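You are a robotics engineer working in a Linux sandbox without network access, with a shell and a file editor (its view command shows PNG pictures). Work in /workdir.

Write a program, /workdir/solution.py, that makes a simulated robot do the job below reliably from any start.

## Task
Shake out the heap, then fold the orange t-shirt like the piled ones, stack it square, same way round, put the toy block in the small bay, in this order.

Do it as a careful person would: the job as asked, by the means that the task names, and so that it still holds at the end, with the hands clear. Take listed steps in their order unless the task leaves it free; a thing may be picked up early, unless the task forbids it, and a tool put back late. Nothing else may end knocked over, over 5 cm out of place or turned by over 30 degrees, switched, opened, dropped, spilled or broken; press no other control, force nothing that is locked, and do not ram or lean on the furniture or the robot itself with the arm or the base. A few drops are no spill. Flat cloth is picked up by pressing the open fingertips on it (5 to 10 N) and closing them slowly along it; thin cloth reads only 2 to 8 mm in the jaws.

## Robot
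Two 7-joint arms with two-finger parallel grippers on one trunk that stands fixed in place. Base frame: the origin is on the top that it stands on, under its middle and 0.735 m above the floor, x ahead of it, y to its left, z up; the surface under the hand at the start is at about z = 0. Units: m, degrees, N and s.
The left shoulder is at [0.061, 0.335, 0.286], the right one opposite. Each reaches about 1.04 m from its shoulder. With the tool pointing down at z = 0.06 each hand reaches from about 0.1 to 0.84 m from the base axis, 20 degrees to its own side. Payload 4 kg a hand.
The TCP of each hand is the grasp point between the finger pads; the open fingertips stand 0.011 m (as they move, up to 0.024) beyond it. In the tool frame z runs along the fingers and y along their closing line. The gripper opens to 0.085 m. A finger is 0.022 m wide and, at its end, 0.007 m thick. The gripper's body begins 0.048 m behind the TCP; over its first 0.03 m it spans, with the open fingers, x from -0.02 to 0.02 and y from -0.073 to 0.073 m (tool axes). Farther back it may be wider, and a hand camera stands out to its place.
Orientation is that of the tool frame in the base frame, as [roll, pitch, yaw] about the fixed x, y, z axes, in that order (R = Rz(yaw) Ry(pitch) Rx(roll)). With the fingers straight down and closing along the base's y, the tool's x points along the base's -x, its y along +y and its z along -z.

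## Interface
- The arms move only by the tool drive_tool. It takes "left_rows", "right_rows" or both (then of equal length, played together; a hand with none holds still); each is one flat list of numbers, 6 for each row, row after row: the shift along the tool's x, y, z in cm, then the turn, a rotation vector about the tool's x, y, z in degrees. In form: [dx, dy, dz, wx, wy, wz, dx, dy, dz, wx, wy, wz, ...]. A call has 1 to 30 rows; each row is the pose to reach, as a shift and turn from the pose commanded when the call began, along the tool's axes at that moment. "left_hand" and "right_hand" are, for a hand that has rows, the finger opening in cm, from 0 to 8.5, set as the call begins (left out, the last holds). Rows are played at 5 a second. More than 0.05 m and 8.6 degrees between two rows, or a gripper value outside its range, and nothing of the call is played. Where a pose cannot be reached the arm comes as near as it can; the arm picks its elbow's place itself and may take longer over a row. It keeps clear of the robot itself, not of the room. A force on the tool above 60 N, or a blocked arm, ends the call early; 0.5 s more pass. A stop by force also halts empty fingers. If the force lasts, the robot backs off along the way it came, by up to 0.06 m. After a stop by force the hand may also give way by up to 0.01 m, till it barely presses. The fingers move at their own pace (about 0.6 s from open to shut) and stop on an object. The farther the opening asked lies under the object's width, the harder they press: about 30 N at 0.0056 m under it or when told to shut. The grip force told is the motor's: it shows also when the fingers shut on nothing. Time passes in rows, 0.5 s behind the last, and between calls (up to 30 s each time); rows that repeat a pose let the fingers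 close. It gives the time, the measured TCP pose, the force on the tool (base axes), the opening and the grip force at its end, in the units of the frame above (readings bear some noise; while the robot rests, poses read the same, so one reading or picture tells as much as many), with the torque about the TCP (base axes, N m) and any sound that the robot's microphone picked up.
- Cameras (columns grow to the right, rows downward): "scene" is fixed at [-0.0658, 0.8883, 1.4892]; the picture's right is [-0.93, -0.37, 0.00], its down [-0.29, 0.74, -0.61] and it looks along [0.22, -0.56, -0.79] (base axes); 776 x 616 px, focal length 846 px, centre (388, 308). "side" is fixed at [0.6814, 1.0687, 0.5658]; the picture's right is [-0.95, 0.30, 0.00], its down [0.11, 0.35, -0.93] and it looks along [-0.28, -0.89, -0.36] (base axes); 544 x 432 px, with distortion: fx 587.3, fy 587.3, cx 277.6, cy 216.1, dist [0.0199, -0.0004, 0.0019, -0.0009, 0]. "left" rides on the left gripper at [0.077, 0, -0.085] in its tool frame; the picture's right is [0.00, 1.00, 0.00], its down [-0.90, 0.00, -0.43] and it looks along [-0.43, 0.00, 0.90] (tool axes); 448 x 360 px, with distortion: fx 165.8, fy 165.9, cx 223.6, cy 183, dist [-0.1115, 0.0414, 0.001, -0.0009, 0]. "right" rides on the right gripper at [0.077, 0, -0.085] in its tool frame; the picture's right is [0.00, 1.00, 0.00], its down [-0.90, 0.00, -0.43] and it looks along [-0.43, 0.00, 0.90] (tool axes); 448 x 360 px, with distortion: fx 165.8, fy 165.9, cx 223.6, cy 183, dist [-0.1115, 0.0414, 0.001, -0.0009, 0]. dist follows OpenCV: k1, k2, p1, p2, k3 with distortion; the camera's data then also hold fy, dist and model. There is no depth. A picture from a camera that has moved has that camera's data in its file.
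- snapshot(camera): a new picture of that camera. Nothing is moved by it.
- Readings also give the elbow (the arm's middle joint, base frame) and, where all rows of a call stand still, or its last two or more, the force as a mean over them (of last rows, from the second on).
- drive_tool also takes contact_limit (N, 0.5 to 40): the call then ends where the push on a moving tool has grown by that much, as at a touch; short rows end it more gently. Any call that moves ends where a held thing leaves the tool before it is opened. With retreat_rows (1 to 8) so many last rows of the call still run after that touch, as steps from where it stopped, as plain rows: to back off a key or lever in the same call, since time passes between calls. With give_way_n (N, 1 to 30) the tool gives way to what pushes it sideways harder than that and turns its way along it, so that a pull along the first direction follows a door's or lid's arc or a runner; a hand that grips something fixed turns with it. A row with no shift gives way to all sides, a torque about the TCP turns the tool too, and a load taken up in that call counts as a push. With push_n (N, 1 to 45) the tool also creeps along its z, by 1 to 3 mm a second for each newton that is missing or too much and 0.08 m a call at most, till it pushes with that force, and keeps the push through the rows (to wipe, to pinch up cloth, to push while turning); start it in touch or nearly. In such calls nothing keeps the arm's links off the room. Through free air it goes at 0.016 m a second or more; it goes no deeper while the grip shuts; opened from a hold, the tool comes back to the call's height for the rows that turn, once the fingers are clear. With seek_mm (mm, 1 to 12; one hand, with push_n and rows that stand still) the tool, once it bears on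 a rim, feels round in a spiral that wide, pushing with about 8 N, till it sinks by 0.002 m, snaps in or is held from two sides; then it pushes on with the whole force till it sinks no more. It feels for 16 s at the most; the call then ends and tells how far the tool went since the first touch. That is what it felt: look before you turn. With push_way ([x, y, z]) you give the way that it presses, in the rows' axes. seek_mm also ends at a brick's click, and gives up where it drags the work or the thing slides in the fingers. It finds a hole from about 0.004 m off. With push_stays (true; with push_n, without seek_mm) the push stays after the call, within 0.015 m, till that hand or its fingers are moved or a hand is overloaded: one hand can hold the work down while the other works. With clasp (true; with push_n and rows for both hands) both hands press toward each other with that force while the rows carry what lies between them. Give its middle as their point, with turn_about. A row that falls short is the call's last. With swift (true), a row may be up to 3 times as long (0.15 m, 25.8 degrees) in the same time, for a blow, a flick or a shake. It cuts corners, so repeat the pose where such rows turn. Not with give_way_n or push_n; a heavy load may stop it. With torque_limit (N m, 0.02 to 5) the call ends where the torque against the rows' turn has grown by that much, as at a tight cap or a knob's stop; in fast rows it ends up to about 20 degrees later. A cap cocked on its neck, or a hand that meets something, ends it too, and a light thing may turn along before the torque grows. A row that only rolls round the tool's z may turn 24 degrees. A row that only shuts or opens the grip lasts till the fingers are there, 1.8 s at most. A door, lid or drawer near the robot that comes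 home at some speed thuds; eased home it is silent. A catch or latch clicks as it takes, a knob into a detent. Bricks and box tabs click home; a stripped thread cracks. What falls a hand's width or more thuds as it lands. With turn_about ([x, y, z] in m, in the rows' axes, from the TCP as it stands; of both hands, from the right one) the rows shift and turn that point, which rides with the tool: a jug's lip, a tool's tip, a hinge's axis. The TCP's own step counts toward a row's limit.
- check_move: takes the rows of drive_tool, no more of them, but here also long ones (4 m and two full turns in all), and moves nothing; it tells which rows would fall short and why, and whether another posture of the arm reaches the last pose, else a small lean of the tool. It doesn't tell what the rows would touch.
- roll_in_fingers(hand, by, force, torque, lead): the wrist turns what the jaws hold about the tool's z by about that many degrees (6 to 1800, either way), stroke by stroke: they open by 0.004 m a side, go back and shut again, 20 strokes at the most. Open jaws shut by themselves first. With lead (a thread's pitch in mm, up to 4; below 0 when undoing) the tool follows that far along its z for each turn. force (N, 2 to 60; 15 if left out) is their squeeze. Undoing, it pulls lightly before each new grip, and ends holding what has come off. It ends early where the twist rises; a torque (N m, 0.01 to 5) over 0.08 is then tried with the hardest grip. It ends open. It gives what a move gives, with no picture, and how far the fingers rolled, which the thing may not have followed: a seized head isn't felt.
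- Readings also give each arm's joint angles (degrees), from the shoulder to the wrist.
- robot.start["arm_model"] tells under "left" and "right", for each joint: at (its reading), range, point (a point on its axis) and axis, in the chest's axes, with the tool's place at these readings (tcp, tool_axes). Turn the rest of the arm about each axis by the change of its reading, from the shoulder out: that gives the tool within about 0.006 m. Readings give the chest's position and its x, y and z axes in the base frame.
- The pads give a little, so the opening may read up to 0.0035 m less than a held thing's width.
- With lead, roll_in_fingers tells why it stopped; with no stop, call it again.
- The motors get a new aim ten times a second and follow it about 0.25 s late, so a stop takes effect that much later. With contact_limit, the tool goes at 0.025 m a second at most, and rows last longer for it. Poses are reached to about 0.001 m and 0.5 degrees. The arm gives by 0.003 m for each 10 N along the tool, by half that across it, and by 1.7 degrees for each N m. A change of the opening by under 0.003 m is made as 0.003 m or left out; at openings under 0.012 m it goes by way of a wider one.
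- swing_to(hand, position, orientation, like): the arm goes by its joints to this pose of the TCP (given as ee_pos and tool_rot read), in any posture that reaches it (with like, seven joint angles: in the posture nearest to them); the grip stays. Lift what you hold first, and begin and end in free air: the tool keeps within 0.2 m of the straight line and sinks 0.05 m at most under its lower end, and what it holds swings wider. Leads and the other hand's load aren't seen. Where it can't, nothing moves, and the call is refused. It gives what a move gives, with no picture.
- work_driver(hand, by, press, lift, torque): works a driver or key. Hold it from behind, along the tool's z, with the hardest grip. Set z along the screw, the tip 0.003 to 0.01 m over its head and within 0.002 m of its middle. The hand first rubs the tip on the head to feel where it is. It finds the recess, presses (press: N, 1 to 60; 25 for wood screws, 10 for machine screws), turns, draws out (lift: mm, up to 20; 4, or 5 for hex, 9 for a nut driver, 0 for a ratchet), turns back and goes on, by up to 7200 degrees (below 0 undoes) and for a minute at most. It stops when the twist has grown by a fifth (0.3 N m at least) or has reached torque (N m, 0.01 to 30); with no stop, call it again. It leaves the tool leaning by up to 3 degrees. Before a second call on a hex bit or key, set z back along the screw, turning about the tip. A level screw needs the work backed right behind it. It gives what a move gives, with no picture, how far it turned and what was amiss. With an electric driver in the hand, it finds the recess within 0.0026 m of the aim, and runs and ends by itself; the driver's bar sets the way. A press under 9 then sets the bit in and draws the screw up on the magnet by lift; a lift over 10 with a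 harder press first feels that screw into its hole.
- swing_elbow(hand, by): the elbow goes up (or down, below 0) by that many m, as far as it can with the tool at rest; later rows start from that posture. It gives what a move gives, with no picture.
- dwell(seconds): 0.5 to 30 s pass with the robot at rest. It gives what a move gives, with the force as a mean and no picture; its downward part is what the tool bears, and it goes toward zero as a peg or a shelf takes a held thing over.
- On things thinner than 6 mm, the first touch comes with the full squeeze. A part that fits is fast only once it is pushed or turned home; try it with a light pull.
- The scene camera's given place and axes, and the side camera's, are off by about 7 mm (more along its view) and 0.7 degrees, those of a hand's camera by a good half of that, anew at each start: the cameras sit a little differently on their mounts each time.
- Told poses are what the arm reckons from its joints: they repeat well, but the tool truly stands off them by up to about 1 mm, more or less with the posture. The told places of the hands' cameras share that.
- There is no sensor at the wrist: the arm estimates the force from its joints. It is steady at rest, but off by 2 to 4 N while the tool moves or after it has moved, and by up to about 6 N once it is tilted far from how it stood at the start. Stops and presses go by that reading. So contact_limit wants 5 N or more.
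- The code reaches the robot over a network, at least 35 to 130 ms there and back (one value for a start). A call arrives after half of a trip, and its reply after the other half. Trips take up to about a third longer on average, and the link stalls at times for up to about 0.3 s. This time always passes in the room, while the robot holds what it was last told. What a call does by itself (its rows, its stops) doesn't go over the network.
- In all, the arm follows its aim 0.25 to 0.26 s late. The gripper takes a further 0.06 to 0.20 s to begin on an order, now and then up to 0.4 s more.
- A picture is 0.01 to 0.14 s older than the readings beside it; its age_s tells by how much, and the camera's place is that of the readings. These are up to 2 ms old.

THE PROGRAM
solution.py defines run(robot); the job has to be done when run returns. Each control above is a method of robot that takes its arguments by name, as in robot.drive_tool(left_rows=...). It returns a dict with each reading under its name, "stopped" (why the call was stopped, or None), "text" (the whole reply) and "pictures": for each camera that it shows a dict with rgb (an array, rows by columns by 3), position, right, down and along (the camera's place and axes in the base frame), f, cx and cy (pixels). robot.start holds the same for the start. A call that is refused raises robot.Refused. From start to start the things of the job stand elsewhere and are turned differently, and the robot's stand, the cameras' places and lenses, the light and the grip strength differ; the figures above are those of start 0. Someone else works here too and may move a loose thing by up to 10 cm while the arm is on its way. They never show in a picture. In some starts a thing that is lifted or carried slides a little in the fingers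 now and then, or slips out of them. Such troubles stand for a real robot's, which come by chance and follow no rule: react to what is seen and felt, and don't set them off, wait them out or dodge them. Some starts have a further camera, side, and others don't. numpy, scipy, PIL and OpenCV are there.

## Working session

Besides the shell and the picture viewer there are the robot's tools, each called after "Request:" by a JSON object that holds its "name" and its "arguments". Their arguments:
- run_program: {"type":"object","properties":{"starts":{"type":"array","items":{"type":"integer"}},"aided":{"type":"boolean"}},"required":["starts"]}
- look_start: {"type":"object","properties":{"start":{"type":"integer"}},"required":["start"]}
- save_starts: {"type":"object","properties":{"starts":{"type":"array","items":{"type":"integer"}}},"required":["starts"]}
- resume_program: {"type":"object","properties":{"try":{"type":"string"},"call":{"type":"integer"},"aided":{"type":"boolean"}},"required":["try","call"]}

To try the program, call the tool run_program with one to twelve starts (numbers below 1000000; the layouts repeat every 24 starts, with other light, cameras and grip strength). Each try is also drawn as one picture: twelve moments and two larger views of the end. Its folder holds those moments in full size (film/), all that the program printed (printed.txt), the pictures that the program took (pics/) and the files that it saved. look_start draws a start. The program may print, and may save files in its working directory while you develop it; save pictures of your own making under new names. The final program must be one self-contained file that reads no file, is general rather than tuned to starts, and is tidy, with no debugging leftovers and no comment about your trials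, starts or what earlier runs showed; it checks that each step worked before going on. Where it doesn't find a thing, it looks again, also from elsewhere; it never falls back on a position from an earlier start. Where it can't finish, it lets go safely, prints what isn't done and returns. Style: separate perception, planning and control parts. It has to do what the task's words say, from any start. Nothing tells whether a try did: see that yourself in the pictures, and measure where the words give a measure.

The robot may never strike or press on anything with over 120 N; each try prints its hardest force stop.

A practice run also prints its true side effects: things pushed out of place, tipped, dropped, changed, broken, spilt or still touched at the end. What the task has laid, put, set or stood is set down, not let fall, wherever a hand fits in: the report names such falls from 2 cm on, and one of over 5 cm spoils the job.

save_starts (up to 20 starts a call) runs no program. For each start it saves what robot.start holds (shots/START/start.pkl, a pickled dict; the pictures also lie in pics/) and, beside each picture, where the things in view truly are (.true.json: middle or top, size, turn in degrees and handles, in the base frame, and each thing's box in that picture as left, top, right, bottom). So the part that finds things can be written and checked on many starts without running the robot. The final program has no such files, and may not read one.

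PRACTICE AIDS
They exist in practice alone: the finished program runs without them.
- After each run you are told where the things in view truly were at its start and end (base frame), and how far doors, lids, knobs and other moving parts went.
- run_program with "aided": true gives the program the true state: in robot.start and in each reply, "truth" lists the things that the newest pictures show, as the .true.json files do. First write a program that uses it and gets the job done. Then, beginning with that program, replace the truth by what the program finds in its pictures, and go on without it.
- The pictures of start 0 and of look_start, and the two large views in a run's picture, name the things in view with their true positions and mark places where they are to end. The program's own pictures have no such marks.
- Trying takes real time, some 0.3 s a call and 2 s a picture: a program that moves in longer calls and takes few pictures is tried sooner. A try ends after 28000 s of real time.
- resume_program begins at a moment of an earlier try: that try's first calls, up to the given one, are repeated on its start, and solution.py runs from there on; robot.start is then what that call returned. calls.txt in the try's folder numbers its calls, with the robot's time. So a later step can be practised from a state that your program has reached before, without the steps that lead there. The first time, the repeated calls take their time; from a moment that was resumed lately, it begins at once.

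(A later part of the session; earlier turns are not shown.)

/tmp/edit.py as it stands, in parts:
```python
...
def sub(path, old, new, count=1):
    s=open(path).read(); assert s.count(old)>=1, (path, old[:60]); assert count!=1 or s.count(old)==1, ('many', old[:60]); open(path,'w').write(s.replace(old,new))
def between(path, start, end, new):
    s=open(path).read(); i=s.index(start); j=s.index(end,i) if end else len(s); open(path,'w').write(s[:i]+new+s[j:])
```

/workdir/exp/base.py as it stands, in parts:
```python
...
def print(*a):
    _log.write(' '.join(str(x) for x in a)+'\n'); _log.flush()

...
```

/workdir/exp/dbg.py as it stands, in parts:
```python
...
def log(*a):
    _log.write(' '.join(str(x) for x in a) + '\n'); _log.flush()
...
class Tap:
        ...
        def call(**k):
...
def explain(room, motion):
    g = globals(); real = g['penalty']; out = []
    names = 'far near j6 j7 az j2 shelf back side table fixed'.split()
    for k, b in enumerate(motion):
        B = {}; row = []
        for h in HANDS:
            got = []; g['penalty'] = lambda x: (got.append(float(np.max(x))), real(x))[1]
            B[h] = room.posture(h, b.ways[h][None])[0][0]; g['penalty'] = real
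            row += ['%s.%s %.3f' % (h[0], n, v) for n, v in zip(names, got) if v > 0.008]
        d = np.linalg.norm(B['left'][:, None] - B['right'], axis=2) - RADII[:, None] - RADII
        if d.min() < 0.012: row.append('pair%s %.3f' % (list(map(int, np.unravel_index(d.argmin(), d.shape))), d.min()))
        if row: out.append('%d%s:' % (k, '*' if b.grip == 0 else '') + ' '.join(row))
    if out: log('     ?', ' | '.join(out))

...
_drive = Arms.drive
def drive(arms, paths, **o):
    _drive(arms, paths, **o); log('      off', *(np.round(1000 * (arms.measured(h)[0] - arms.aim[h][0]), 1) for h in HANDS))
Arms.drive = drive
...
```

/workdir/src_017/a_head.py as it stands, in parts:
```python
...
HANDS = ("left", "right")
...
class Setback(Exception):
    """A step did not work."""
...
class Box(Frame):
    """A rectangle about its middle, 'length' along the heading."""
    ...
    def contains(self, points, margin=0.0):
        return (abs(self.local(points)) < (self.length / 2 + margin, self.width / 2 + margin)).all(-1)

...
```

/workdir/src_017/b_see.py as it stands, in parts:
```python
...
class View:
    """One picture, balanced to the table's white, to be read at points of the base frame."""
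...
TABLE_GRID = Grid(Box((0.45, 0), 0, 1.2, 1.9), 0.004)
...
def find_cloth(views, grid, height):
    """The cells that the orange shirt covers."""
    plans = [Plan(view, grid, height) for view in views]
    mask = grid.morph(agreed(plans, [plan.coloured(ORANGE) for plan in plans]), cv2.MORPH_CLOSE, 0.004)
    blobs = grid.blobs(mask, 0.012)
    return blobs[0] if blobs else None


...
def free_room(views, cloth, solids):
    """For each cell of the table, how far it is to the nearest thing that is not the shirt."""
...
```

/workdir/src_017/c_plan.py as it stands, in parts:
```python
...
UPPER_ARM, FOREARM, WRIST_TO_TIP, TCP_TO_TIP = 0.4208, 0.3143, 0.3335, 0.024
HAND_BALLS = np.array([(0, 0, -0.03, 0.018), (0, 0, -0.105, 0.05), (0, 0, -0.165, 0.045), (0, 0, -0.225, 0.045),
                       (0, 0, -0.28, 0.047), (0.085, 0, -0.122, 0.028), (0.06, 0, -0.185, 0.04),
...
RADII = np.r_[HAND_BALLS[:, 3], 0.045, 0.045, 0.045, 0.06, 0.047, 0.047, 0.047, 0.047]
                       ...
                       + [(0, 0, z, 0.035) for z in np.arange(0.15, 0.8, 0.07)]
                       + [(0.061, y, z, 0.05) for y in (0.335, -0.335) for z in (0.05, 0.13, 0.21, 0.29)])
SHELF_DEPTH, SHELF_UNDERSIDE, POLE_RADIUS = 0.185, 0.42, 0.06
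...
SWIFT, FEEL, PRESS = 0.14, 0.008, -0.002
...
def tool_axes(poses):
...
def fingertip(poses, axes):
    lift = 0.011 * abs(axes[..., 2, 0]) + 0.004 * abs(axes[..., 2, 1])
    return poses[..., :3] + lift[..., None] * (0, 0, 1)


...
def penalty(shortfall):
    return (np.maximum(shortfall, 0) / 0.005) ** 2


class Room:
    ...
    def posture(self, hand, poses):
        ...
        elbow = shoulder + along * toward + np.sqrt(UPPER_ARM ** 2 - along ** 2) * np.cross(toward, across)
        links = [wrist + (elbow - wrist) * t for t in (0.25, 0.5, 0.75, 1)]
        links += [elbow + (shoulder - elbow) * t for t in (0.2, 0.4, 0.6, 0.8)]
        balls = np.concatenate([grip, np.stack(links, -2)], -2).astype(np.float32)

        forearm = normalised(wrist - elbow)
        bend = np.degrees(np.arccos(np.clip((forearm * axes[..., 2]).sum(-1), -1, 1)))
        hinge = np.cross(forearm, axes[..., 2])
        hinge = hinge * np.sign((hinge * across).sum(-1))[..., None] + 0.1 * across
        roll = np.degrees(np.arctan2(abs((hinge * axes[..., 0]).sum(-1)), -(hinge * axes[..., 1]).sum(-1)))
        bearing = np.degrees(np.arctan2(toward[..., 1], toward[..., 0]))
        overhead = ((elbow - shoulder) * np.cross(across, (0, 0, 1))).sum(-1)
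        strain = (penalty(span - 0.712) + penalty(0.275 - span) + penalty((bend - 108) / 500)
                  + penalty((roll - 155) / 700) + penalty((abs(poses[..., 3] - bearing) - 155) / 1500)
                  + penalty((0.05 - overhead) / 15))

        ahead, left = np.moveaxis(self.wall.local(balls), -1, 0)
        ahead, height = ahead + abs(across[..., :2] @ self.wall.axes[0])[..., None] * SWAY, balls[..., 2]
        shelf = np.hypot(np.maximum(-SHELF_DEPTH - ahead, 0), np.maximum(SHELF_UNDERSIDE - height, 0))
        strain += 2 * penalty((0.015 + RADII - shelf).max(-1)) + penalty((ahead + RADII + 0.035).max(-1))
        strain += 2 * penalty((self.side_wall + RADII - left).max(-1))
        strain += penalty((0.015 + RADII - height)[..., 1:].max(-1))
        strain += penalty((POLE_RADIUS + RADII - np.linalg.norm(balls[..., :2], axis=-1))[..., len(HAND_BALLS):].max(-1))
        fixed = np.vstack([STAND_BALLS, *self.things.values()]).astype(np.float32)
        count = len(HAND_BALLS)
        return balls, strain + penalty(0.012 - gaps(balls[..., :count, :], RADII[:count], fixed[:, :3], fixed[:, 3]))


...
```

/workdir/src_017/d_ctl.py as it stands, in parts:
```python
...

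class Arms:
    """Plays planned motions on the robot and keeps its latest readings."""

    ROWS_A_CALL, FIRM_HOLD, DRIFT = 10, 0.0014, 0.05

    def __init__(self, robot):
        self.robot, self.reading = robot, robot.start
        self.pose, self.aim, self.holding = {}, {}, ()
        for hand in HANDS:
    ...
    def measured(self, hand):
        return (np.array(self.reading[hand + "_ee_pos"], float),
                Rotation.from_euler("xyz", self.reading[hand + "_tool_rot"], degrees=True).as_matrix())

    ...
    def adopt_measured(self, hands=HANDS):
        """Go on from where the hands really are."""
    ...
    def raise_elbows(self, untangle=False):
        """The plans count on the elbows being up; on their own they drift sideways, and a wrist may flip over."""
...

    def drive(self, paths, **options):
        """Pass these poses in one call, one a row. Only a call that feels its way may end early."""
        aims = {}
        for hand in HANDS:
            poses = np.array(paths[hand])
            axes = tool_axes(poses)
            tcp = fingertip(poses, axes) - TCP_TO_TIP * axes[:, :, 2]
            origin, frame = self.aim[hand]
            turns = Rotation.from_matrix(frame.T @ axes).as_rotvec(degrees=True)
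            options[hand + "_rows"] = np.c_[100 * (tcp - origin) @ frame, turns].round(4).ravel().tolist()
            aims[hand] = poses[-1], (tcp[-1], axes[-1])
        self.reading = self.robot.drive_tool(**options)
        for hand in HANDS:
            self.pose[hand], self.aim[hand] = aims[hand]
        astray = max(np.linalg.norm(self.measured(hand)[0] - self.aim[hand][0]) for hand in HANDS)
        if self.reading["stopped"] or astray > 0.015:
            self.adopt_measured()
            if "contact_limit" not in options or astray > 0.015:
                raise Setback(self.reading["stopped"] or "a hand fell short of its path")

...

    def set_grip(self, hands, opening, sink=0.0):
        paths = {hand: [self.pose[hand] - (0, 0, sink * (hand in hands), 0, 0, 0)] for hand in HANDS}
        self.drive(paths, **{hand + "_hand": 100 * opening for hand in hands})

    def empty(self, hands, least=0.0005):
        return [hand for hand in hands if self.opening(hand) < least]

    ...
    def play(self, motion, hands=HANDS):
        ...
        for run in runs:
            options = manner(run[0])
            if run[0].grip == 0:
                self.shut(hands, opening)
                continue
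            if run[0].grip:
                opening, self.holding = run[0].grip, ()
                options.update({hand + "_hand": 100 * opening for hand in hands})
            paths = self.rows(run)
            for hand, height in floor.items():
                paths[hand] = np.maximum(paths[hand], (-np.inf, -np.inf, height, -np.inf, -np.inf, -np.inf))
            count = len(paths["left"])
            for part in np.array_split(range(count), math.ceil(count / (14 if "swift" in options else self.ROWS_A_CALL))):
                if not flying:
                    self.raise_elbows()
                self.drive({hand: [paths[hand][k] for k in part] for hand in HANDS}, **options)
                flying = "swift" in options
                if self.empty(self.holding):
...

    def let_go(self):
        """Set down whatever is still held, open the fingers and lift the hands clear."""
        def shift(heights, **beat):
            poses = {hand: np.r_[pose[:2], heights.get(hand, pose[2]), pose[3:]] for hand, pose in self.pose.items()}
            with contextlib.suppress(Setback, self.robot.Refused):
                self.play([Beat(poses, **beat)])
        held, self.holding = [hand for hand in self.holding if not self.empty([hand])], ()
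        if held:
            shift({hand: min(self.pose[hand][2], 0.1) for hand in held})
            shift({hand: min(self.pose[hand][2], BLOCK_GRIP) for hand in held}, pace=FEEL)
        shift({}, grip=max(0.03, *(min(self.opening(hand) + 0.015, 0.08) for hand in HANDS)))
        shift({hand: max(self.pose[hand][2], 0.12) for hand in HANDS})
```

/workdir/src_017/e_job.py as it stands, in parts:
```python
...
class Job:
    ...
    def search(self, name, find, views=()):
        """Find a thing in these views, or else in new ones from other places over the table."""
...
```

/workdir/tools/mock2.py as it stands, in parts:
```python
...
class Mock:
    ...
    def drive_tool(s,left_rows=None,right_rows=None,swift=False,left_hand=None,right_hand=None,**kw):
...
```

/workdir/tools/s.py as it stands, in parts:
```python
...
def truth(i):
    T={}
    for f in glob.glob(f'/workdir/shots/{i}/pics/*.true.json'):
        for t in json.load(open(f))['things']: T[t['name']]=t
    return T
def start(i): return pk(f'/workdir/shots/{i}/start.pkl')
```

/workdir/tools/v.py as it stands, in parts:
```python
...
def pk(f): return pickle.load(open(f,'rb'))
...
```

View /workdir/out/a.png

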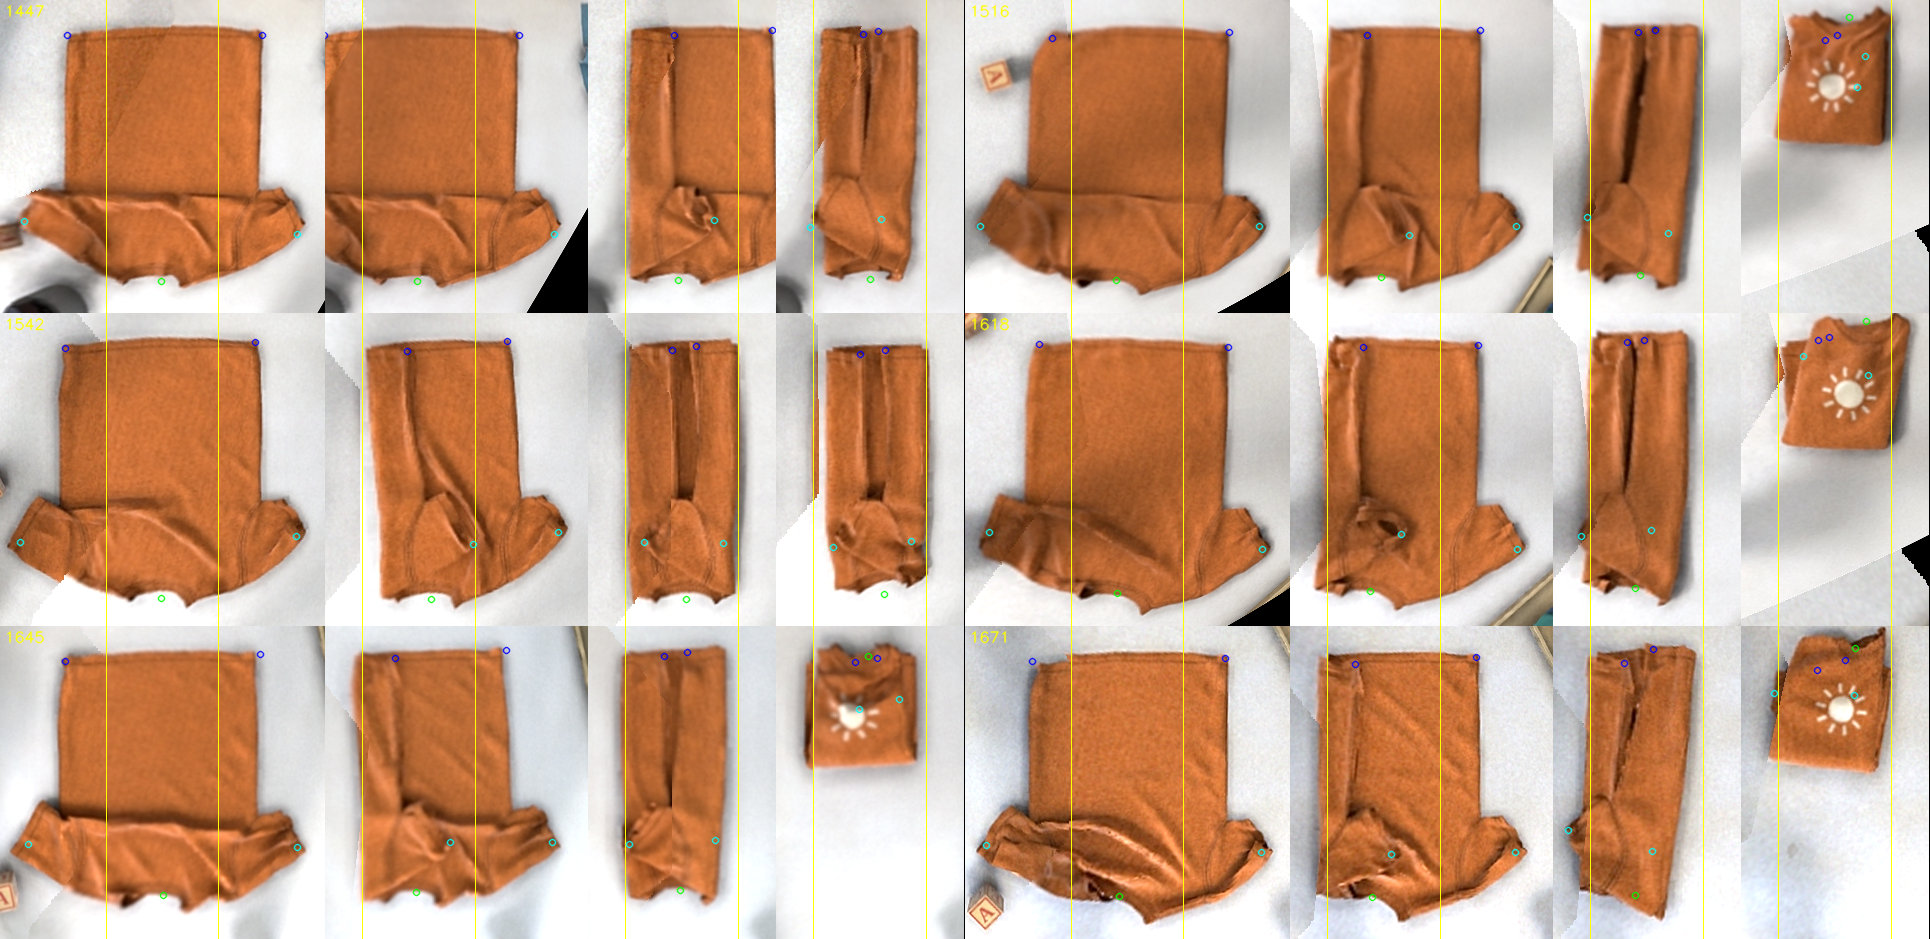

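```bash
cd /workdir && cat tools/v.py && cat > tools/rooms.py <<'EOF'
"""python -m tools.rooms: cache of what the survey really saw, for each layout"""
from tools.s import *
import re,pickle
def nums(s): return np.array(s.split(),float)
def build():
    S=mod(); out={}
    for d in sorted(glob.glob('/workdir/runs/01[4-9]_start*'))+sorted(glob.glob('/workdir/runs/0[2-9]*_start*')):
        n=int(d.split('start')[-1])
        if not os.path.exists(d+'/log.txt'): continue
        L=[l for l in open(d+'/log.txt') if l.startswith('= survey')]
        if not L or not os.path.exists(d+'/sv_left.pkl'): continue
        l=L[-1]; g=lambda k:re.search(k+r' \[(.*?)\] (\S+)(?: (\S+) x (\S+))?',l)
        rec={k:(nums(m[1]),float(m[2]),*([float(m[3]),float(m[4])] if m[3] else [])) for k in ('wall','block','pile','tray','laid') for m in [g(k)]}
        rec['dir']=d; rec['cal']=[nums(x)/1000 for x in re.search(r'cal \[(.*?)\] \[(.*?)\]',l).groups()] if ' cal ' in l else [np.zeros(3)]*2
        out[n%24]=rec
    for k,rec in out.items():
        d=rec['dir']; cal=dict(zip(('left','right'),rec['cal']))
        sv=[(os.path.basename(f),S.View(pk(f),0.02,cal[f[:-4].split('_')[-1]])) for f in sorted(glob.glob(d+'/sv*_left.pkl')+glob.glob(d+'/sv*_right.pkl'))]
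        st=start(k); first=[S.View(st['pictures'][h],0.085) for h in ('left','right')]
        cloth=S.find_cloth([v for n,v in sv if n.startswith('sv_')],S.TABLE_GRID,0.005)
        rec['cloth']=cloth; rec['bare']=S.free_room(first+[v for n,v in sv],cloth|S.Box(*rec['block']).contains(S.TABLE_GRID.points),[]).astype(np.float16)
        rec['right']=np.array(st['right_ee_pos'][:2]); T=truth(k); rec['true_block']=T.get('toy block',{}).get('centre')
        print(k,d,[n for n,v in sv],rec['block'],rec['true_block'])
    pickle.dump(out,open('/workdir/out/rooms.pkl','wb'))
if __name__=='__main__': build()
EOF
python -m tools.rooms | sed 's/array//g; s/.workdir.runs.//' | cut -c1-200
```

```text
import sys,glob,os; sys.path.insert(0,'/workdir/tools')
from geo import *
def pk(f): return pickle.load(open(f,'rb'))
def dirs(n): return sorted(glob.glob(f'/workdir/runs/{n:03d}_*'),key=lambda d:int(''.join(c for c in d.split('start')[-1].split('_')[0] if c.isdigit())))
def rgb(p,size=None,g=1.5):
    o=np.clip(p['rgb'][:,:,::-1]*float(g),0,255).astype(np.uint8)
    return cv2.resize(o,size,interpolation=cv2.INTER_CUBIC if size[0]>o.shape[1] else cv2.INTER_AREA) if size else o
1 017_start1465 ['sv_left.pkl', 'sv_right.pkl', 'svb_right.pkl'] (([0.371, 0.415]), 4.1, 0.037, 0.036) [0.369, 0.419, 0.02]
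13 017_start1645 ['sv_left.pkl', 'sv_right.pkl', 'svb_right.pkl'] (([0.388, 0.254]), 69.4, 0.036, 0.036) [0.389, 0.256, 0.02]
21 016_start1437 ['sv_left.pkl', 'sv_right.pkl', 'svb_right.pkl'] (([0.36 , 0.396]), 76.0, 0.035, 0.037) [0.359, 0.4, 0.02]
17 017_start1697 ['sv_left.pkl', 'sv_right.pkl', 'svb_right.pkl'] (([0.334, 0.235]), 2.9, 0.035, 0.037) [0.336, 0.238, 0.02]
2 017_start1490 ['sv_left.pkl', 'sv_right.pkl', 'svb_right.pkl'] (([0.294, 0.3  ]), 17.8, 0.038, 0.03) [0.301, 0.299, 0.02]
14 016_start1358 ['sv_left.pkl', 'sv_right.pkl', 'svb_right.pkl', 'svc_right.pkl'] (([0.313, 0.39 ]), 63.4, 0.037, 0.034) [0.313, 0.389, 0.02]
7 017_start1447 ['sv_left.pkl', 'sv_right.pkl', 'svb_right.pkl'] (([0.021, 0.134]), 66.3, 0.037, 0.029) [0.02, 0.149, 0.02]
23 017_start1607 ['sv_left.pkl', 'sv_right.pkl', 'svb_right.pkl'] (([0.3  , 0.579]), 90.0, 0.033, 0.041) [0.302, 0.579, 0.02]
10 017_start1618 ['sv_left.pkl', 'sv_right.pkl', 'svb_right.pkl'] (([0.361, 0.563]), 80.5, 0.033, 0.034) [0.363, 0.556, 0.02]
16 016_start1384 ['sv_left.pkl', 'sv_right.pkl', 'svb_right.pkl'] (([0.362, 0.554]), 82.9, 0.039, 0.038) [0.373, 0.562, 0.02]
0 016_start1200 ['sv_left.pkl', 'sv_right.pkl', 'svb_right.pkl'] (([0.348, 0.271]), 18.4, 0.037, 0.036) [0.347, 0.271, 0.02]
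3 016_start1227 ['sv_left.pkl', 'sv_right.pkl', 'svb_right.pkl'] (([0.388, 0.461]), 85.0, 0.033, 0.039) [0.388, 0.463, 0.02]
5 016_start1253 ['sv_left.pkl', 'sv_right.pkl', 'svb_right.pkl'] (([0.37 , 0.343]), 72.6, 0.034, 0.039) [0.37, 0.342, 0.02]
9 016_start1281 ['sv_left.pkl', 'sv_right.pkl', 'svb_right.pkl'] (([0.353, 0.426]), 11.3, 0.036, 0.034) [0.356, 0.425, 0.02]
11 016_start1307 ['sv_left.pkl', 'sv_right.pkl', 'svb_right.pkl'] (([0.381, 0.45 ]), 6.3, 0.039, 0.034) [0.382, 0.447, 0.02]
12 016_start1332 ['sv_left.pkl', 'sv_right.pkl', 'svb_right.pkl'] (([0.382, 0.411]), 72.9, 0.037, 0.037) [0.383, 0.411, 0.02]
18 016_start1410 ['sv_left.pkl', 'sv_right.pkl', 'svb_right.pkl'] (([0.35 , 0.316]), 11.3, 0.038, 0.035) [0.35, 0.317, 0.02]
4 017_start1516 ['sv_left.pkl', 'sv_right.pkl', 'svb_right.pkl'] (([0.38 , 0.434]), 63.4, 0.034, 0.035) [0.382, 0.432, 0.02]
6 017_start1542 ['sv_left.pkl', 'sv_right.pkl', 'svb_right.pkl'] (([0.377, 0.295]), 23.2, 0.031, 0.039) [0.385, 0.291, 0.02]
8 017_start1568 ['sv_left.pkl', 'sv_right.pkl', 'svb_right.pkl'] (([0.313, 0.28 ]), 18.4, 0.036, 0.036) [0.314, 0.282, 0.02]
15 017_start1671 ['sv_left.pkl', 'sv_right.pkl', 'svb_right.pkl'] (([0.387, 0.367]), 16.4, 0.035, 0.033) [0.385, 0.367, 0.02]
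20 017_start1724 ['sv_left.pkl', 'sv_right.pkl', 'svb_right.pkl'] (([0.382, 0.286]), 63.4, 0.036, 0.036) [0.387, 0.272, 0.02]
```

```bash
cd /workdir && grep -h -E "drive_tool.* real [0-9]+ [^N]" runs/01[4-7]_*/log.txt | sed -E 's/.*real [0-9]+ //' | sed -E 's/[0-9]+(\.[0-9]+)?/N/g' | sort | uniq -c | sort -rn | cut -c1-330; grep -h "      !" runs/01[4-7]_*/log.txt | sed -E 's/-?[0-9]+(\.[0-9]+)?/N/g' | sort | uniq -c | sort -rn | head -14 | cut -c1-330; grep -n -B9 -A1 -m1 "SETBACK fold_side" runs/017_start1607/log.txt | cut -c1-300; for d in runs/0*_start*; do n=${d##*start}; if [[ $n =~ ^[0-9]+$ ]] && (( n%24==19 || n%24==22 )); then echo $d; fi; done
```

```text
      7 stopped in row N (right hand): the force on the tool changed by as much as was asked; the commanded pose now lies on the row's line, as far along as the tool got
      4 stopped in row N (left hand): the held thing left the tool; the commanded pose is now the measured one
      3 stopped in row N (left hand): the force on the tool changed by as much as was asked; the commanded pose now lies on the row's line, as far along as the tool got
      3 stopped in row N (left hand): the arm was blocked (upper arm on something outside); the commanded pose is now the measured one
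      2 stopped in row N (left hand): the force on the tool passed its limit at N N (the readings are from after the stop); the commanded pose is now the measured one
      2 stopped in row N (left hand): the arm was blocked; the commanded pose is now the measured one
      1 stopped in row N (left hand): the arm was blocked (arm near the robot's body); the commanded pose is now the measured one
    163       ! ['stops so far: N, the hardest at N N']
    148       ! ['hardest press of base, trunk or arm so far: N N', 'stops so far: N']
     41       ! ['stops so far: N']
     15       ! ['right hand out of reach, approached as far as the arm can: row N']
     12       ! ["left hand out of reach, approached as far as the arm can: row N (row N: the arm would meet the robot's body; short by N m and N degrees)"]
      7       ! ['left hand out of reach, approached as far as the arm can: row N']
      6       ! ['the left upper arm leant on something, up to N N', 'hardest press of base, trunk or arm so far: N N', 'stops so far: N']
      4       ! ['left hand out of reach, approached as far as the arm can: row N (row N: the arm would meet the other arm; short by N m and N degrees)']
      4       ! ["stopped in row N (right hand): the force on the tool changed by as much as was asked; the commanded pose now lies on the row's line, as far along as the tool got"]
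      4       ! ["left hand out of reach, approached as far as the arm can: row N (row N: the arm would meet the robot's body; short by N m and N degrees)", 'stops so far: N']
      3       ! ['the left upper arm leant on something, up to N N', 'hardest press of base, trunk or arm so far: N N', 'stops so far: N', 'stopped in row N (left hand): the arm was blocked (upper arm on something outside); the commanded pose is now the measured one']
      3       ! ['stopped in row N (left hand): the held thing left the tool; the commanded pose is now the measured one']
      3       ! ["stopped in row N (left hand): the force on the tool changed by as much as was asked; the commanded pose now lies on the row's line, as far along as the tool got"]
      2       ! ['the left upper arm leant on something, up to N N', 'hardest press of base, trunk or arm so far: N N', 'stops so far: N', 'stopped in row N (left hand): the arm was blocked; the commanded pose is now the measured one']
194-      r [0.456, 0.4393, 0.0625] [0.3, -1.3, -2.3] w 0.002 33.1 [ 40  80 -42  41  -1  33   9]
195-      off [ 0.1 -0.1 -0.7] [-0.6 -0.1  0.5]
196-   #49 swing_to 0 {'hand': 'right', 'position': [0.4565919589105435, 0.4394361812540445, 0.06201311412912112], 'like': [51.36510547885463, 75.18077118510016, 0.0, 39.71310913517828, -56.976179437333535, 42.25968367196377, 30.52155074586929], 'orientation': [-136.40687232985024, -27.2306461809190
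197-      l [0.2958, 0.2179, 0.1137] [-1.3, 0.7, 0.1] w 0.0015 33.1 [ 38  20  12 128  -2  43 -95]
198-      r [0.4562, 0.4394, 0.0621] [-1.1, -1.2, -1.1] w 0.002 33.2 [ 50  74  -2  42 -56  41  32]
199-   #50 drive_tool 9 {} t 115.3 real 26 None
200-      l [0.3011, 0.2117, 0.1092] [-1.6, -0.4, 0.4] w 0.0015 32.3 [ 38  21  12 126  -2  43 -96]
201-      r [0.4565, 0.4369, 0.0609] [-0.7, -1.3, -2.1] w 0.002 32.3 [ 47  72 -26  46   1  27  -3]
202-      ! ['left hand out of reach, approached as far as the arm can: row 2 (row 2: the arm would meet the other arm; short by 0.009 m and 1.0 degrees)']
203:SETBACK fold_side a hand fell short of its path
204-   REFUSED swing_to {'hand': 'right', 'position': [0.4565, 0.4369, 0.0609], 'like': [56.074231997078414, 70.50187966840528, 0.0, 45.33477680031712, -39.04368140864528, 31.767739819582346, 17.244174150856622], 'orientation': [-149.6, -31.099999999999987, 36.899999999999984]} it found no way there
runs/009_start235
```

```bash
cd /workdir && ls runs | awk -F_ '{printf "%s ", $0} END {print ""}' | sed 's/_start/:/g' | cut -c1-1500; sed -n 176,195p runs/017_start1607/log.txt | cut -c1-420; grep -h -B3 -A2 "the held thing left the tool" runs/01[4-7]_*/log.txt | grep -v "^      !" | cut -c1-200 | head -24
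```

```text
003:0 004:17 004:20 005:17 005:20 006:116 006:140 006:164 006:188 006:20 006:44 006:68 006:92 007:20 007:236 007:260 007:284 007:44 007:68 008:20 008:236 008:260 008:284 008:44 008:68 009:133 009:15 009:156 009:185 009:202 009:235 009:24 009:245 009:284 009:49 009:80 009:99 010:288 010:313 010:338 010:367 010:393 010:431 010:449 010:466 010:485 010:516 010:548 010:573 014:1009 014:1045 014:1077 014:1097 014:1106 014:1142 014:871 014:911 014:922 014:952 014:983 014:991 015:1045 016:1159 016:1199 016:1200 016:1227 016:1253 016:1281 016:1307 016:1332 016:1358 016:1384 016:1410 016:1437 017:1447 017:1465 017:1490 017:1516 017:1542 017:1568 017:1607 017:1618 017:1645 017:1671 017:1697 017:1724 
      off [-0.  -0.3 -0.6] [-0.1 -0.2  0.2]
   #44 drive_tool 7 {'left_hand': 3.5, 'right_hand': 3.5} t 100.0 real 2 None
      l [0.1626, 0.3843, 0.1207] [0.8, -1.4, -1.0] w 0.0348 0.1 [-25  23  31 139 -19  55  -3]
      r [0.4025, 0.4698, 0.1206] [-0.1, -0.9, -0.5] w 0.0355 0.2 [ 67  66   0  41   2  37 -32]
      off [-0.2 -0.2 -0. ] [-0.4  0.1  0.2]
   #45 swing_to 0 {'hand': 'left', 'position': [0.16284325815326492, 0.3845346451053763, 0.12070988613460479], 'like': [-48.78044488472738, 21.17571985751242, 0.0, 138.45018581380586, -10.431303558783497, 51.68073081815648, -19.171216232657116], 'orientation': [-172.4746852693127, 30.988812432323833, 78.80882474886546]} t 102.2 real 2 None
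      l [0.1626, 0.3843, 0.1203] [-0.8, 0.7, -1.8] w 0.0348 0.0 [-50  21   0 138 -10  52 -19]
      r [0.4029, 0.4694, 0.1204] [1.2, -0.6, -0.5] w 0.0355 0.1 [ 67  66   0  41   2  37 -32]
   #46 drive_tool 7 {'left_hand': 3.5, 'right_hand': 3.5} t 104.2 real 9 None
      l [0.1402, 0.3845, 0.026] [-0.4, 0.7, 8.3] w 0.0352 1.4 [-60  46  -1 137 -12  36   0]
      r [0.3858, 0.4986, 0.0253] [0.9, -0.3, 2.6] w 0.0355 0.2 [ 86  78  30  46  11  18 -53]
      off [-0.  -0.3  2.5] [1.  0.8 3.4]
   #47 drive_tool 1 {'left_hand': 0, 'right_hand': 0} t 105.8 real 14 None
      l [0.1404, 0.3833, 0.027] [1.8, -0.2, 9.5] w 0.002 32.4 [-60  46  -1 138 -12  36   0]
      r [0.3866, 0.4987, 0.0261] [0.1, -1.9, 2.5] w 0.002 32.9 [ 86  78  30  46  11  19 -53]
      off [ 0.2 -1.5  3.5] [1.8 0.9 4.2]
   #48 drive_tool 10 {} t 108.5 real 24 None
      l [0.2957, 0.2175, 0.1135] [-0.7, 1.5, 0.4] w 0.0015 32.8 [ 38  20  12 128  -2  43 -95]
      r [0.456, 0.4393, 0.0625] [0.3, -1.3, -2.3] w 0.002 33.1 [ 40  80 -42  41  -1  33   9]
      off [ 0.1 -0.1 -0.7] [-0.6 -0.1  0.5]
   #19 drive_tool 13 {} t 53.9 real 46 None
      l [0.2187, 0.2759, 0.4063] [0.0, 2.2, 0.4] w 0.0008 7.9 [ -89    3 -121   96   11  111 -148]
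      r [0.5315, -0.0319, 0.404] [2.4, -0.6, 1.2] w 0.0025 27.1 [ 41  24  19  61 -13  82 -68]
   #20 drive_tool 14 {'swift': True} t 56.2 real 30 stopped in row 6 (left hand): the held thing left the tool; the commanded pose is now the measured one
      l [0.2381, 0.3024, 0.452] [2.0, 1.1, -0.8] w 0.0 1.0 [ -92   15 -141   93   23  114 -161]
      r [0.5534, -0.0102, 0.4483] [1.8, -0.5, -0.8] w 0.0025 27.8 [ 40  17  18  68 -17  68 -66]
SETBACK shake_out stopped in row 6 (left hand): the held thing left the tool; the commanded pose is now the measured one
   #21 drive_tool 8 {} t 58.4 real 27 None
      l [0.238, 0.3024, 0.4518] [1.8, 0.7, -0.7] w 0.0 0.9 [ -92   15 -141   93   23  114 -161]
--
   #33 drive_tool 1 {'left_hand': 0, 'right_hand': 0} t 83.5 real 85 None
      l [0.429, 0.2287, 0.0294] [-4.6, -1.3, 8.3] w 0.0025 3.7 [  2  38 -18 118  25  27  26]
      r [0.5437, 0.0413, 0.0295] [2.9, -0.3, 3.7] w 0.0044 8.6 [  39   56    4   68   -4   55 -100]
   #34 drive_tool 8 {} t 84.6 real 13 stopped in row 3 (left hand): the held thing left the tool; the commanded pose is now the measured one
      l [0.3777, 0.2013, 0.08] [-0.2, -0.7, 0.5] w 0.0 27.9 [  3  29 -24 123  20  32  23]
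      r [0.4859, 0.008, 0.0868] [1.0, 1.3, -0.5] w 0.004 7.5 [  40   45    3   82   -2   55 -102]
SETBACK spread stopped in row 3 (left hand): the held thing left the tool; the commanded pose is now the measured one
SETBACK stopped in row 3 (left hand): the held thing left the tool; the commanded pose is now the measured one
   #35 drive_tool 1 {} t 85.4 real 8 None
      l [0.3781, 0.201, 0.0799] [-0.3, -1.6, -0.2] w 0.0 27.0 [  3  29 -24 123  20  32  23]
--
      r [0.2613, -0.0605, 0.0278] [0.8, 1.9, 11.7] w 0.0041 35.0 [  65   33    9  133    2    8 -137]
      off [ 1.9 -0.7  3.1] [1.5 1.9 4.5]
   #71 drive_tool 8 {} t 136.1 real 17 stopped in row 3 (left hand): the held thing left the tool; the commanded pose is now the measured one
```

```bash
cd /workdir && for f in runs/01[67]_*/log.txt; do awk -v F=$f '/out of reach/ {print substr(F,6,14), substr($0,10,150); n=3; next} n>0 && /^      off|SETBACK|swing_to/ {print "      ", substr($0,1,70); n--}' $f; done | head -64
```

```text
016_start1200/ "left hand out of reach, approached as far as the arm can: row 4 (row 4: the arm would meet the robot's body; short by 0.013 m and 3.0 degrees)"]
       SETBACK spread a hand fell short of its path
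       SETBACK a hand fell short of its path
016_start1200/ "left hand out of reach, approached as far as the arm can: row 1 (row 1: the arm would meet the robot's body; short by 0.006 m and 0.0 degrees)"]
          #135 swing_to 0 {'hand': 'left', 'position': [0.4338, 0.1542, 0.354
016_start1200/ 'left hand out of reach, approached as far as the arm can: row 8 (row 8: the arm would meet the other arm; short by 0.01 m and 3.0 degrees)', 'right h
       SETBACK spread a hand fell short of its path
       SETBACK a hand fell short of its path
016_start1200/ 'left hand out of reach, approached as far as the arm can: row 1']
016_start1200/ 'left hand out of reach, approached as far as the arm can: row 1']
016_start1281/ 'left hand out of reach, approached as far as the arm can: row 9 (row 9: joint 6, 7 at its end (1 is at the shoulder); short by 0.004 m and 8.0 degree
       SETBACK survey a hand fell short of its path
016_start1281/ 'left hand out of reach, approached as far as the arm can: row 1']
016_start1281/ 'left hand out of reach, approached as far as the arm can: row 1']
          #8 swing_to 0 {'hand': 'left', 'position': [0.5159, 0.3347, 0.3231]
          #12 swing_to 0 {'hand': 'left', 'position': [0.5645, 0.3261, 0.3557
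          #13 swing_to 0 {'hand': 'right', 'position': [0.5645, 0.0891, 0.356
016_start1358/ "left hand out of reach, approached as far as the arm can: row 3 (row 3: the arm would meet the robot's body; short by 0.012 m and 0.0 degrees)", 'sto
       SETBACK spread a hand fell short of its path
       SETBACK a hand fell short of its path
          #124 swing_to 0 {'hand': 'left', 'position': [0.4166, 0.2351, 0.355
016_start1358/ "left hand out of reach, approached as far as the arm can: row 3 (row 3: the arm would meet the robot's body; short by 0.012 m and 0.0 degrees)", 'sto
       SETBACK spread a hand fell short of its path
       SETBACK a hand fell short of its path
          #138 swing_to 0 {'hand': 'left', 'position': [0.4151, 0.2346, 0.355
016_start1358/ "left hand out of reach, approached as far as the arm can: row 4 (row 4: the arm would meet the robot's body; short by 0.011 m and 0.0 degrees)", 'sto
       SETBACK spread a hand fell short of its path
       SETBACK a hand fell short of its path
          #153 swing_to 0 {'hand': 'left', 'position': [0.4161, 0.2346, 0.354
016_start1358/ "left hand out of reach, approached as far as the arm can: row 4 (row 4: the arm would meet the robot's body; short by 0.008 m and 0.0 degrees)", 'sto
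       SETBACK spread a hand fell short of its path
       SETBACK a hand fell short of its path
016_start1384/ "left hand out of reach, approached as far as the arm can: row 10 (row 10: the arm would meet the robot's body; short by 0.018 m and 6.0 degrees)"]
       SETBACK spread a hand fell short of its path
       SETBACK a hand fell short of its path
          #50 swing_to 0 {'hand': 'left', 'position': [0.4315, 0.3799, 0.3558
016_start1384/ "left hand out of reach, approached as far as the arm can: row 12 (row 12: the arm would meet the robot's body; short by 0.006 m and 3.0 degrees)"]
       SETBACK spread a hand fell short of its path
       SETBACK a hand fell short of its path
016_start1384/ "left hand out of reach, approached as far as the arm can: row 12 (row 12: the arm would meet the robot's body; short by 0.004 m and 3.0 degrees)"]
       SETBACK spread a hand fell short of its path
       SETBACK a hand fell short of its path
016_start1384/ "left hand out of reach, approached as far as the arm can: row 12 (row 12: the arm would meet the robot's body; short by 0.004 m and 2.0 degrees)"]
       SETBACK spread a hand fell short of its path
       SETBACK a hand fell short of its path
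016_start1384/ "left hand out of reach, approached as far as the arm can: row 13 (row 13: the arm would meet the robot's body; short by 0.012 m and 7.0 degrees)"]
       SETBACK spread a hand fell short of its path
       SETBACK a hand fell short of its path
          #98 swing_to 0 {'hand': 'left', 'position': [0.2806, 0.3999, 0.3558
016_start1384/ "left hand out of reach, approached as far as the arm can: row 12 (row 12: the arm would meet the robot's body; short by 0.004 m and 3.0 degrees)"]
       SETBACK spread a hand fell short of its path
       SETBACK a hand fell short of its path
016_start1384/ "left hand out of reach, approached as far as the arm can: row 12 (row 12: the arm would meet the robot's body; short by 0.004 m and 3.0 degrees)"]
       SETBACK spread a hand fell short of its path
       SETBACK a hand fell short of its path
016_start1384/ "left hand out of reach, approached as far as the arm can: row 12 (row 12: the arm would meet the robot's body; short by 0.004 m and 2.0 degrees)"]
       SETBACK spread a hand fell short of its path
       SETBACK a hand fell short of its path
017_start1447/ 'left hand out of reach, approached as far as the arm can: row 1']
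             off [-0.7 -0.6  2.9] [0.  0.3 2.9]
             off [-0.2 -0.9  2.7] [-0.2  1.4  4.3]
             off [ 0.2 -0.9  0. ] [-0.1 -0.4 -0. ]
017_start1447/ 'right hand out of reach, approached as far as the arm can: row 1']
             off [ 0.  -0.7  0.3] [ 0.  -0.   0.9]
```

```bash
cd /workdir && cat > /tmp/e1.py <<'EOF'
import sys; sys.path.insert(0,'/tmp')
from edit import *
P='/workdir/src/c_plan.py'; C='/workdir/src/d_ctl.py'; J='/workdir/src/e_job.py'; B='/workdir/src/b_see.py'
between(P,'HAND_BALLS = np.array','RADII =','''HAND_BALLS = np.array([(0, 0, -0.01, 0.022), (0, 0, -0.048, 0.028), (0, 0.043, -0.085, 0.022), (0, -0.043, -0.085, 0.022),
                       (0, 0, -0.105, 0.05), (0, 0, -0.165, 0.045), (0, 0, -0.225, 0.045), (0, 0, -0.28, 0.047),
                       (0.085, 0, -0.122, 0.028), (0.06, 0, -0.185, 0.04), (0, 0, -WRIST_TO_TIP, 0.058)])
''')
sub(P,"[(0.061, y, z, 0.05) for y in (0.335, -0.335) for z in (0.05, 0.13, 0.21, 0.29)]","[(0.061, y, z, 0.065) for y in (0.335, -0.335) for z in (0.03, 0.11, 0.2, 0.29)]")
sub(P,"(0.015 + RADII - height)[..., 1:]","(0.015 + RADII - height)[..., 2:]")
sub(P,"""        hinge = hinge * np.sign((hinge * across).sum(-1))[..., None] + 0.1 * across
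""","""        forward = (hinge * across).sum(-1)
        hinge = hinge * np.sign(forward)[..., None] + 0.1 * across
""")
sub(P,"""                  + penalty((0.05 - overhead) / 15))
""","""                  + penalty((0.05 - overhead) / 15) + penalty((15 - bend) / 1000) + penalty(-forward / 17))
""")
between(C,'    def drive(self','    def set_grip','''    def drive(self, rows, **options):
        """Pass these pairs of poses in one call. Returns how many lie behind: an arm may balk on the way."""
        aims = {}
        for hand in HANDS:
            poses = np.array([row[hand] for row in rows])
            axes = tool_axes(poses)
            tcp = fingertip(poses, axes) - TCP_TO_TIP * axes[:, :, 2]
            origin, frame = self.aim[hand]
            turns = Rotation.from_matrix(frame.T @ axes).as_rotvec(degrees=True)
            options[hand + "_rows"] = np.c_[100 * (tcp - origin) @ frame, turns].round(4).ravel().tolist()
            aims[hand] = tcp, axes
        self.reading = self.robot.drive_tool(**options)
        misses = np.max([distance(*aims[hand], *self.measured(hand)) for hand in HANDS], axis=0)
        stopped, astray = self.reading["stopped"], misses[-1] > 0.016
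        balked = not stopped and (astray or "short by" in self.reading["text"])
        last = misses.argmin() if balked else len(rows) - 1
        for hand in HANDS:
            self.pose[hand], self.aim[hand] = rows[last][hand], (aims[hand][0][last], aims[hand][1][last])
        if stopped or balked:
            self.adopt_measured()
        if (stopped and (astray or "contact_limit" not in options)) or misses[last] > 0.045:
            raise Setback(stopped or "a hand fell short of its path")
        return last + 1

    def rows(self, motion):
        """The beats, cut into rows that are short enough for the robot."""
        rows, last = [], self.pose
        for beat in motion:
            turn = 24 if beat.pace == SWIFT else 8
            changes = {hand: beat.ways[hand] - last[hand] for hand in HANDS}
            count = max(max(np.linalg.norm(change[:3]) / beat.pace, np.linalg.norm(change[3:]) * 1.15 / turn)
                        for change in changes.values())
            count = max(1, math.ceil(count - 1e-6))
            rows += [beat._replace(ways={hand: last[hand] + changes[hand] * (k + 1) / count for hand in HANDS})
                     for k in range(count)]
            last = beat.ways
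        return rows

    def follow(self, motion, flying, **options):
        """Go through beats of one manner in several calls, watching the elbows and what the hands hold."""
        while motion:
            if not flying:
                self.raise_elbows()
            rows = self.rows(motion)
            calls = math.ceil(len(rows) / (14 if "swift" in options else self.ROWS_A_CALL))
            motion = rows[self.drive([row.ways for row in rows[:math.ceil(len(rows) / calls)]], **options):]
            flying = "swift" in options
            if self.empty(self.holding):
                raise Setback("what was held has slipped out of the fingers")
            if self.reading["stopped"]:
                return

''')
sub(C,"""        paths = {hand: [self.pose[hand] - (0, 0, sink * (hand in hands), 0, 0, 0)] for hand in HANDS}
        self.drive(paths, **""","""        row = {hand: self.pose[hand] - (0, 0, sink * (hand in hands), 0, 0, 0) for hand in HANDS}
        self.drive([row], **""")
between(C,"            paths = self.rows(run)\n","    def let_go",'''            for beat, (hand, height) in itertools.product(run, floor.items()):
                beat.ways[hand][2] = max(beat.ways[hand][2], height)
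            self.follow(run, flying, **options)
            flying = "swift" in options
            floor = {hand: self.pose[hand][2] for hand in hands if self.reading["stopped"]}

''')
sub(C,'''class Arms:''','''def distance(places, axes, place, axis):
    """How far poses lie from one pose, with ten degrees counting as 12 mm."""
    turns = Rotation.from_matrix(axis.T @ axes).magnitude()
    return np.hypot(np.linalg.norm(places - place, axis=1), 0.07 * turns)


class Arms:''')
sub('/workdir/exp/dbg.py',"""def drive(arms, paths, **o):
    _drive(arms, paths, **o); log('      off', *(np.round(1000 * (arms.measured(h)[0] - arms.aim[h][0]), 1) for h in HANDS))""","""def drive(arms, paths, **o):
    n = _drive(arms, paths, **o); log('      off', *(np.round(1000 * (arms.measured(h)[0] - arms.aim[h][0]), 1) for h in HANDS), *(['BALK', n, len(paths)] if n < len(paths) else [])); return n""")
sub('/workdir/exp/dbg.py',"'far near j6 j7 az j2 shelf back side table fixed'","'far near j6 j7 az j2 straight flip shelf back side table pole fixed'")
EOF
python /tmp/e1.py && sed -i 's#01\[4-9\]_start\*#01[0-9]_start*#' tools/rooms.py && grep -c "= survey" runs/010_start466/log.txt runs/014_start922/log.txt runs/009_start235/log.txt; grep "= survey" runs/009_start235/log.txt runs/010_start466/log.txt | cut -c1-400; python - <<'EOF'
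for n in (1009,1045,1077,1097,1106,1142,871,911,922,952,983,991,288,313,338,367,393,431,449,466,485,516,548,573): print(n,n%24,end='; ')
EOF
```

```text
runs/010_start466/log.txt:1
runs/014_start922/log.txt:1
runs/009_start235/log.txt:0
runs/010_start466/log.txt:= survey None wall [0.877 0.031] -0.1 side -0.426 block [0.367 0.556] 81.9 0.033 x 0.038 pile [ 0.378 -0.212] 4.1 0.211 x 0.173 tray [ 0.352 -0.217] -178.3 0.358 x 0.247 laid [0.543 0.37 ] 54.0 pile err [-0.003 -0.007] 1.1 bay err [ 0.004 -0.009] cpu 7.5
1009 1; 1045 13; 1077 21; 1097 17; 1106 2; 1142 14; 871 7; 911 23; 922 10; 952 16; 983 23; 991 7; 288 0; 313 1; 338 2; 367 7; 393 9; 431 23; 449 17; 466 10; 485 5; 516 12; 548 20; 573 21; 
```

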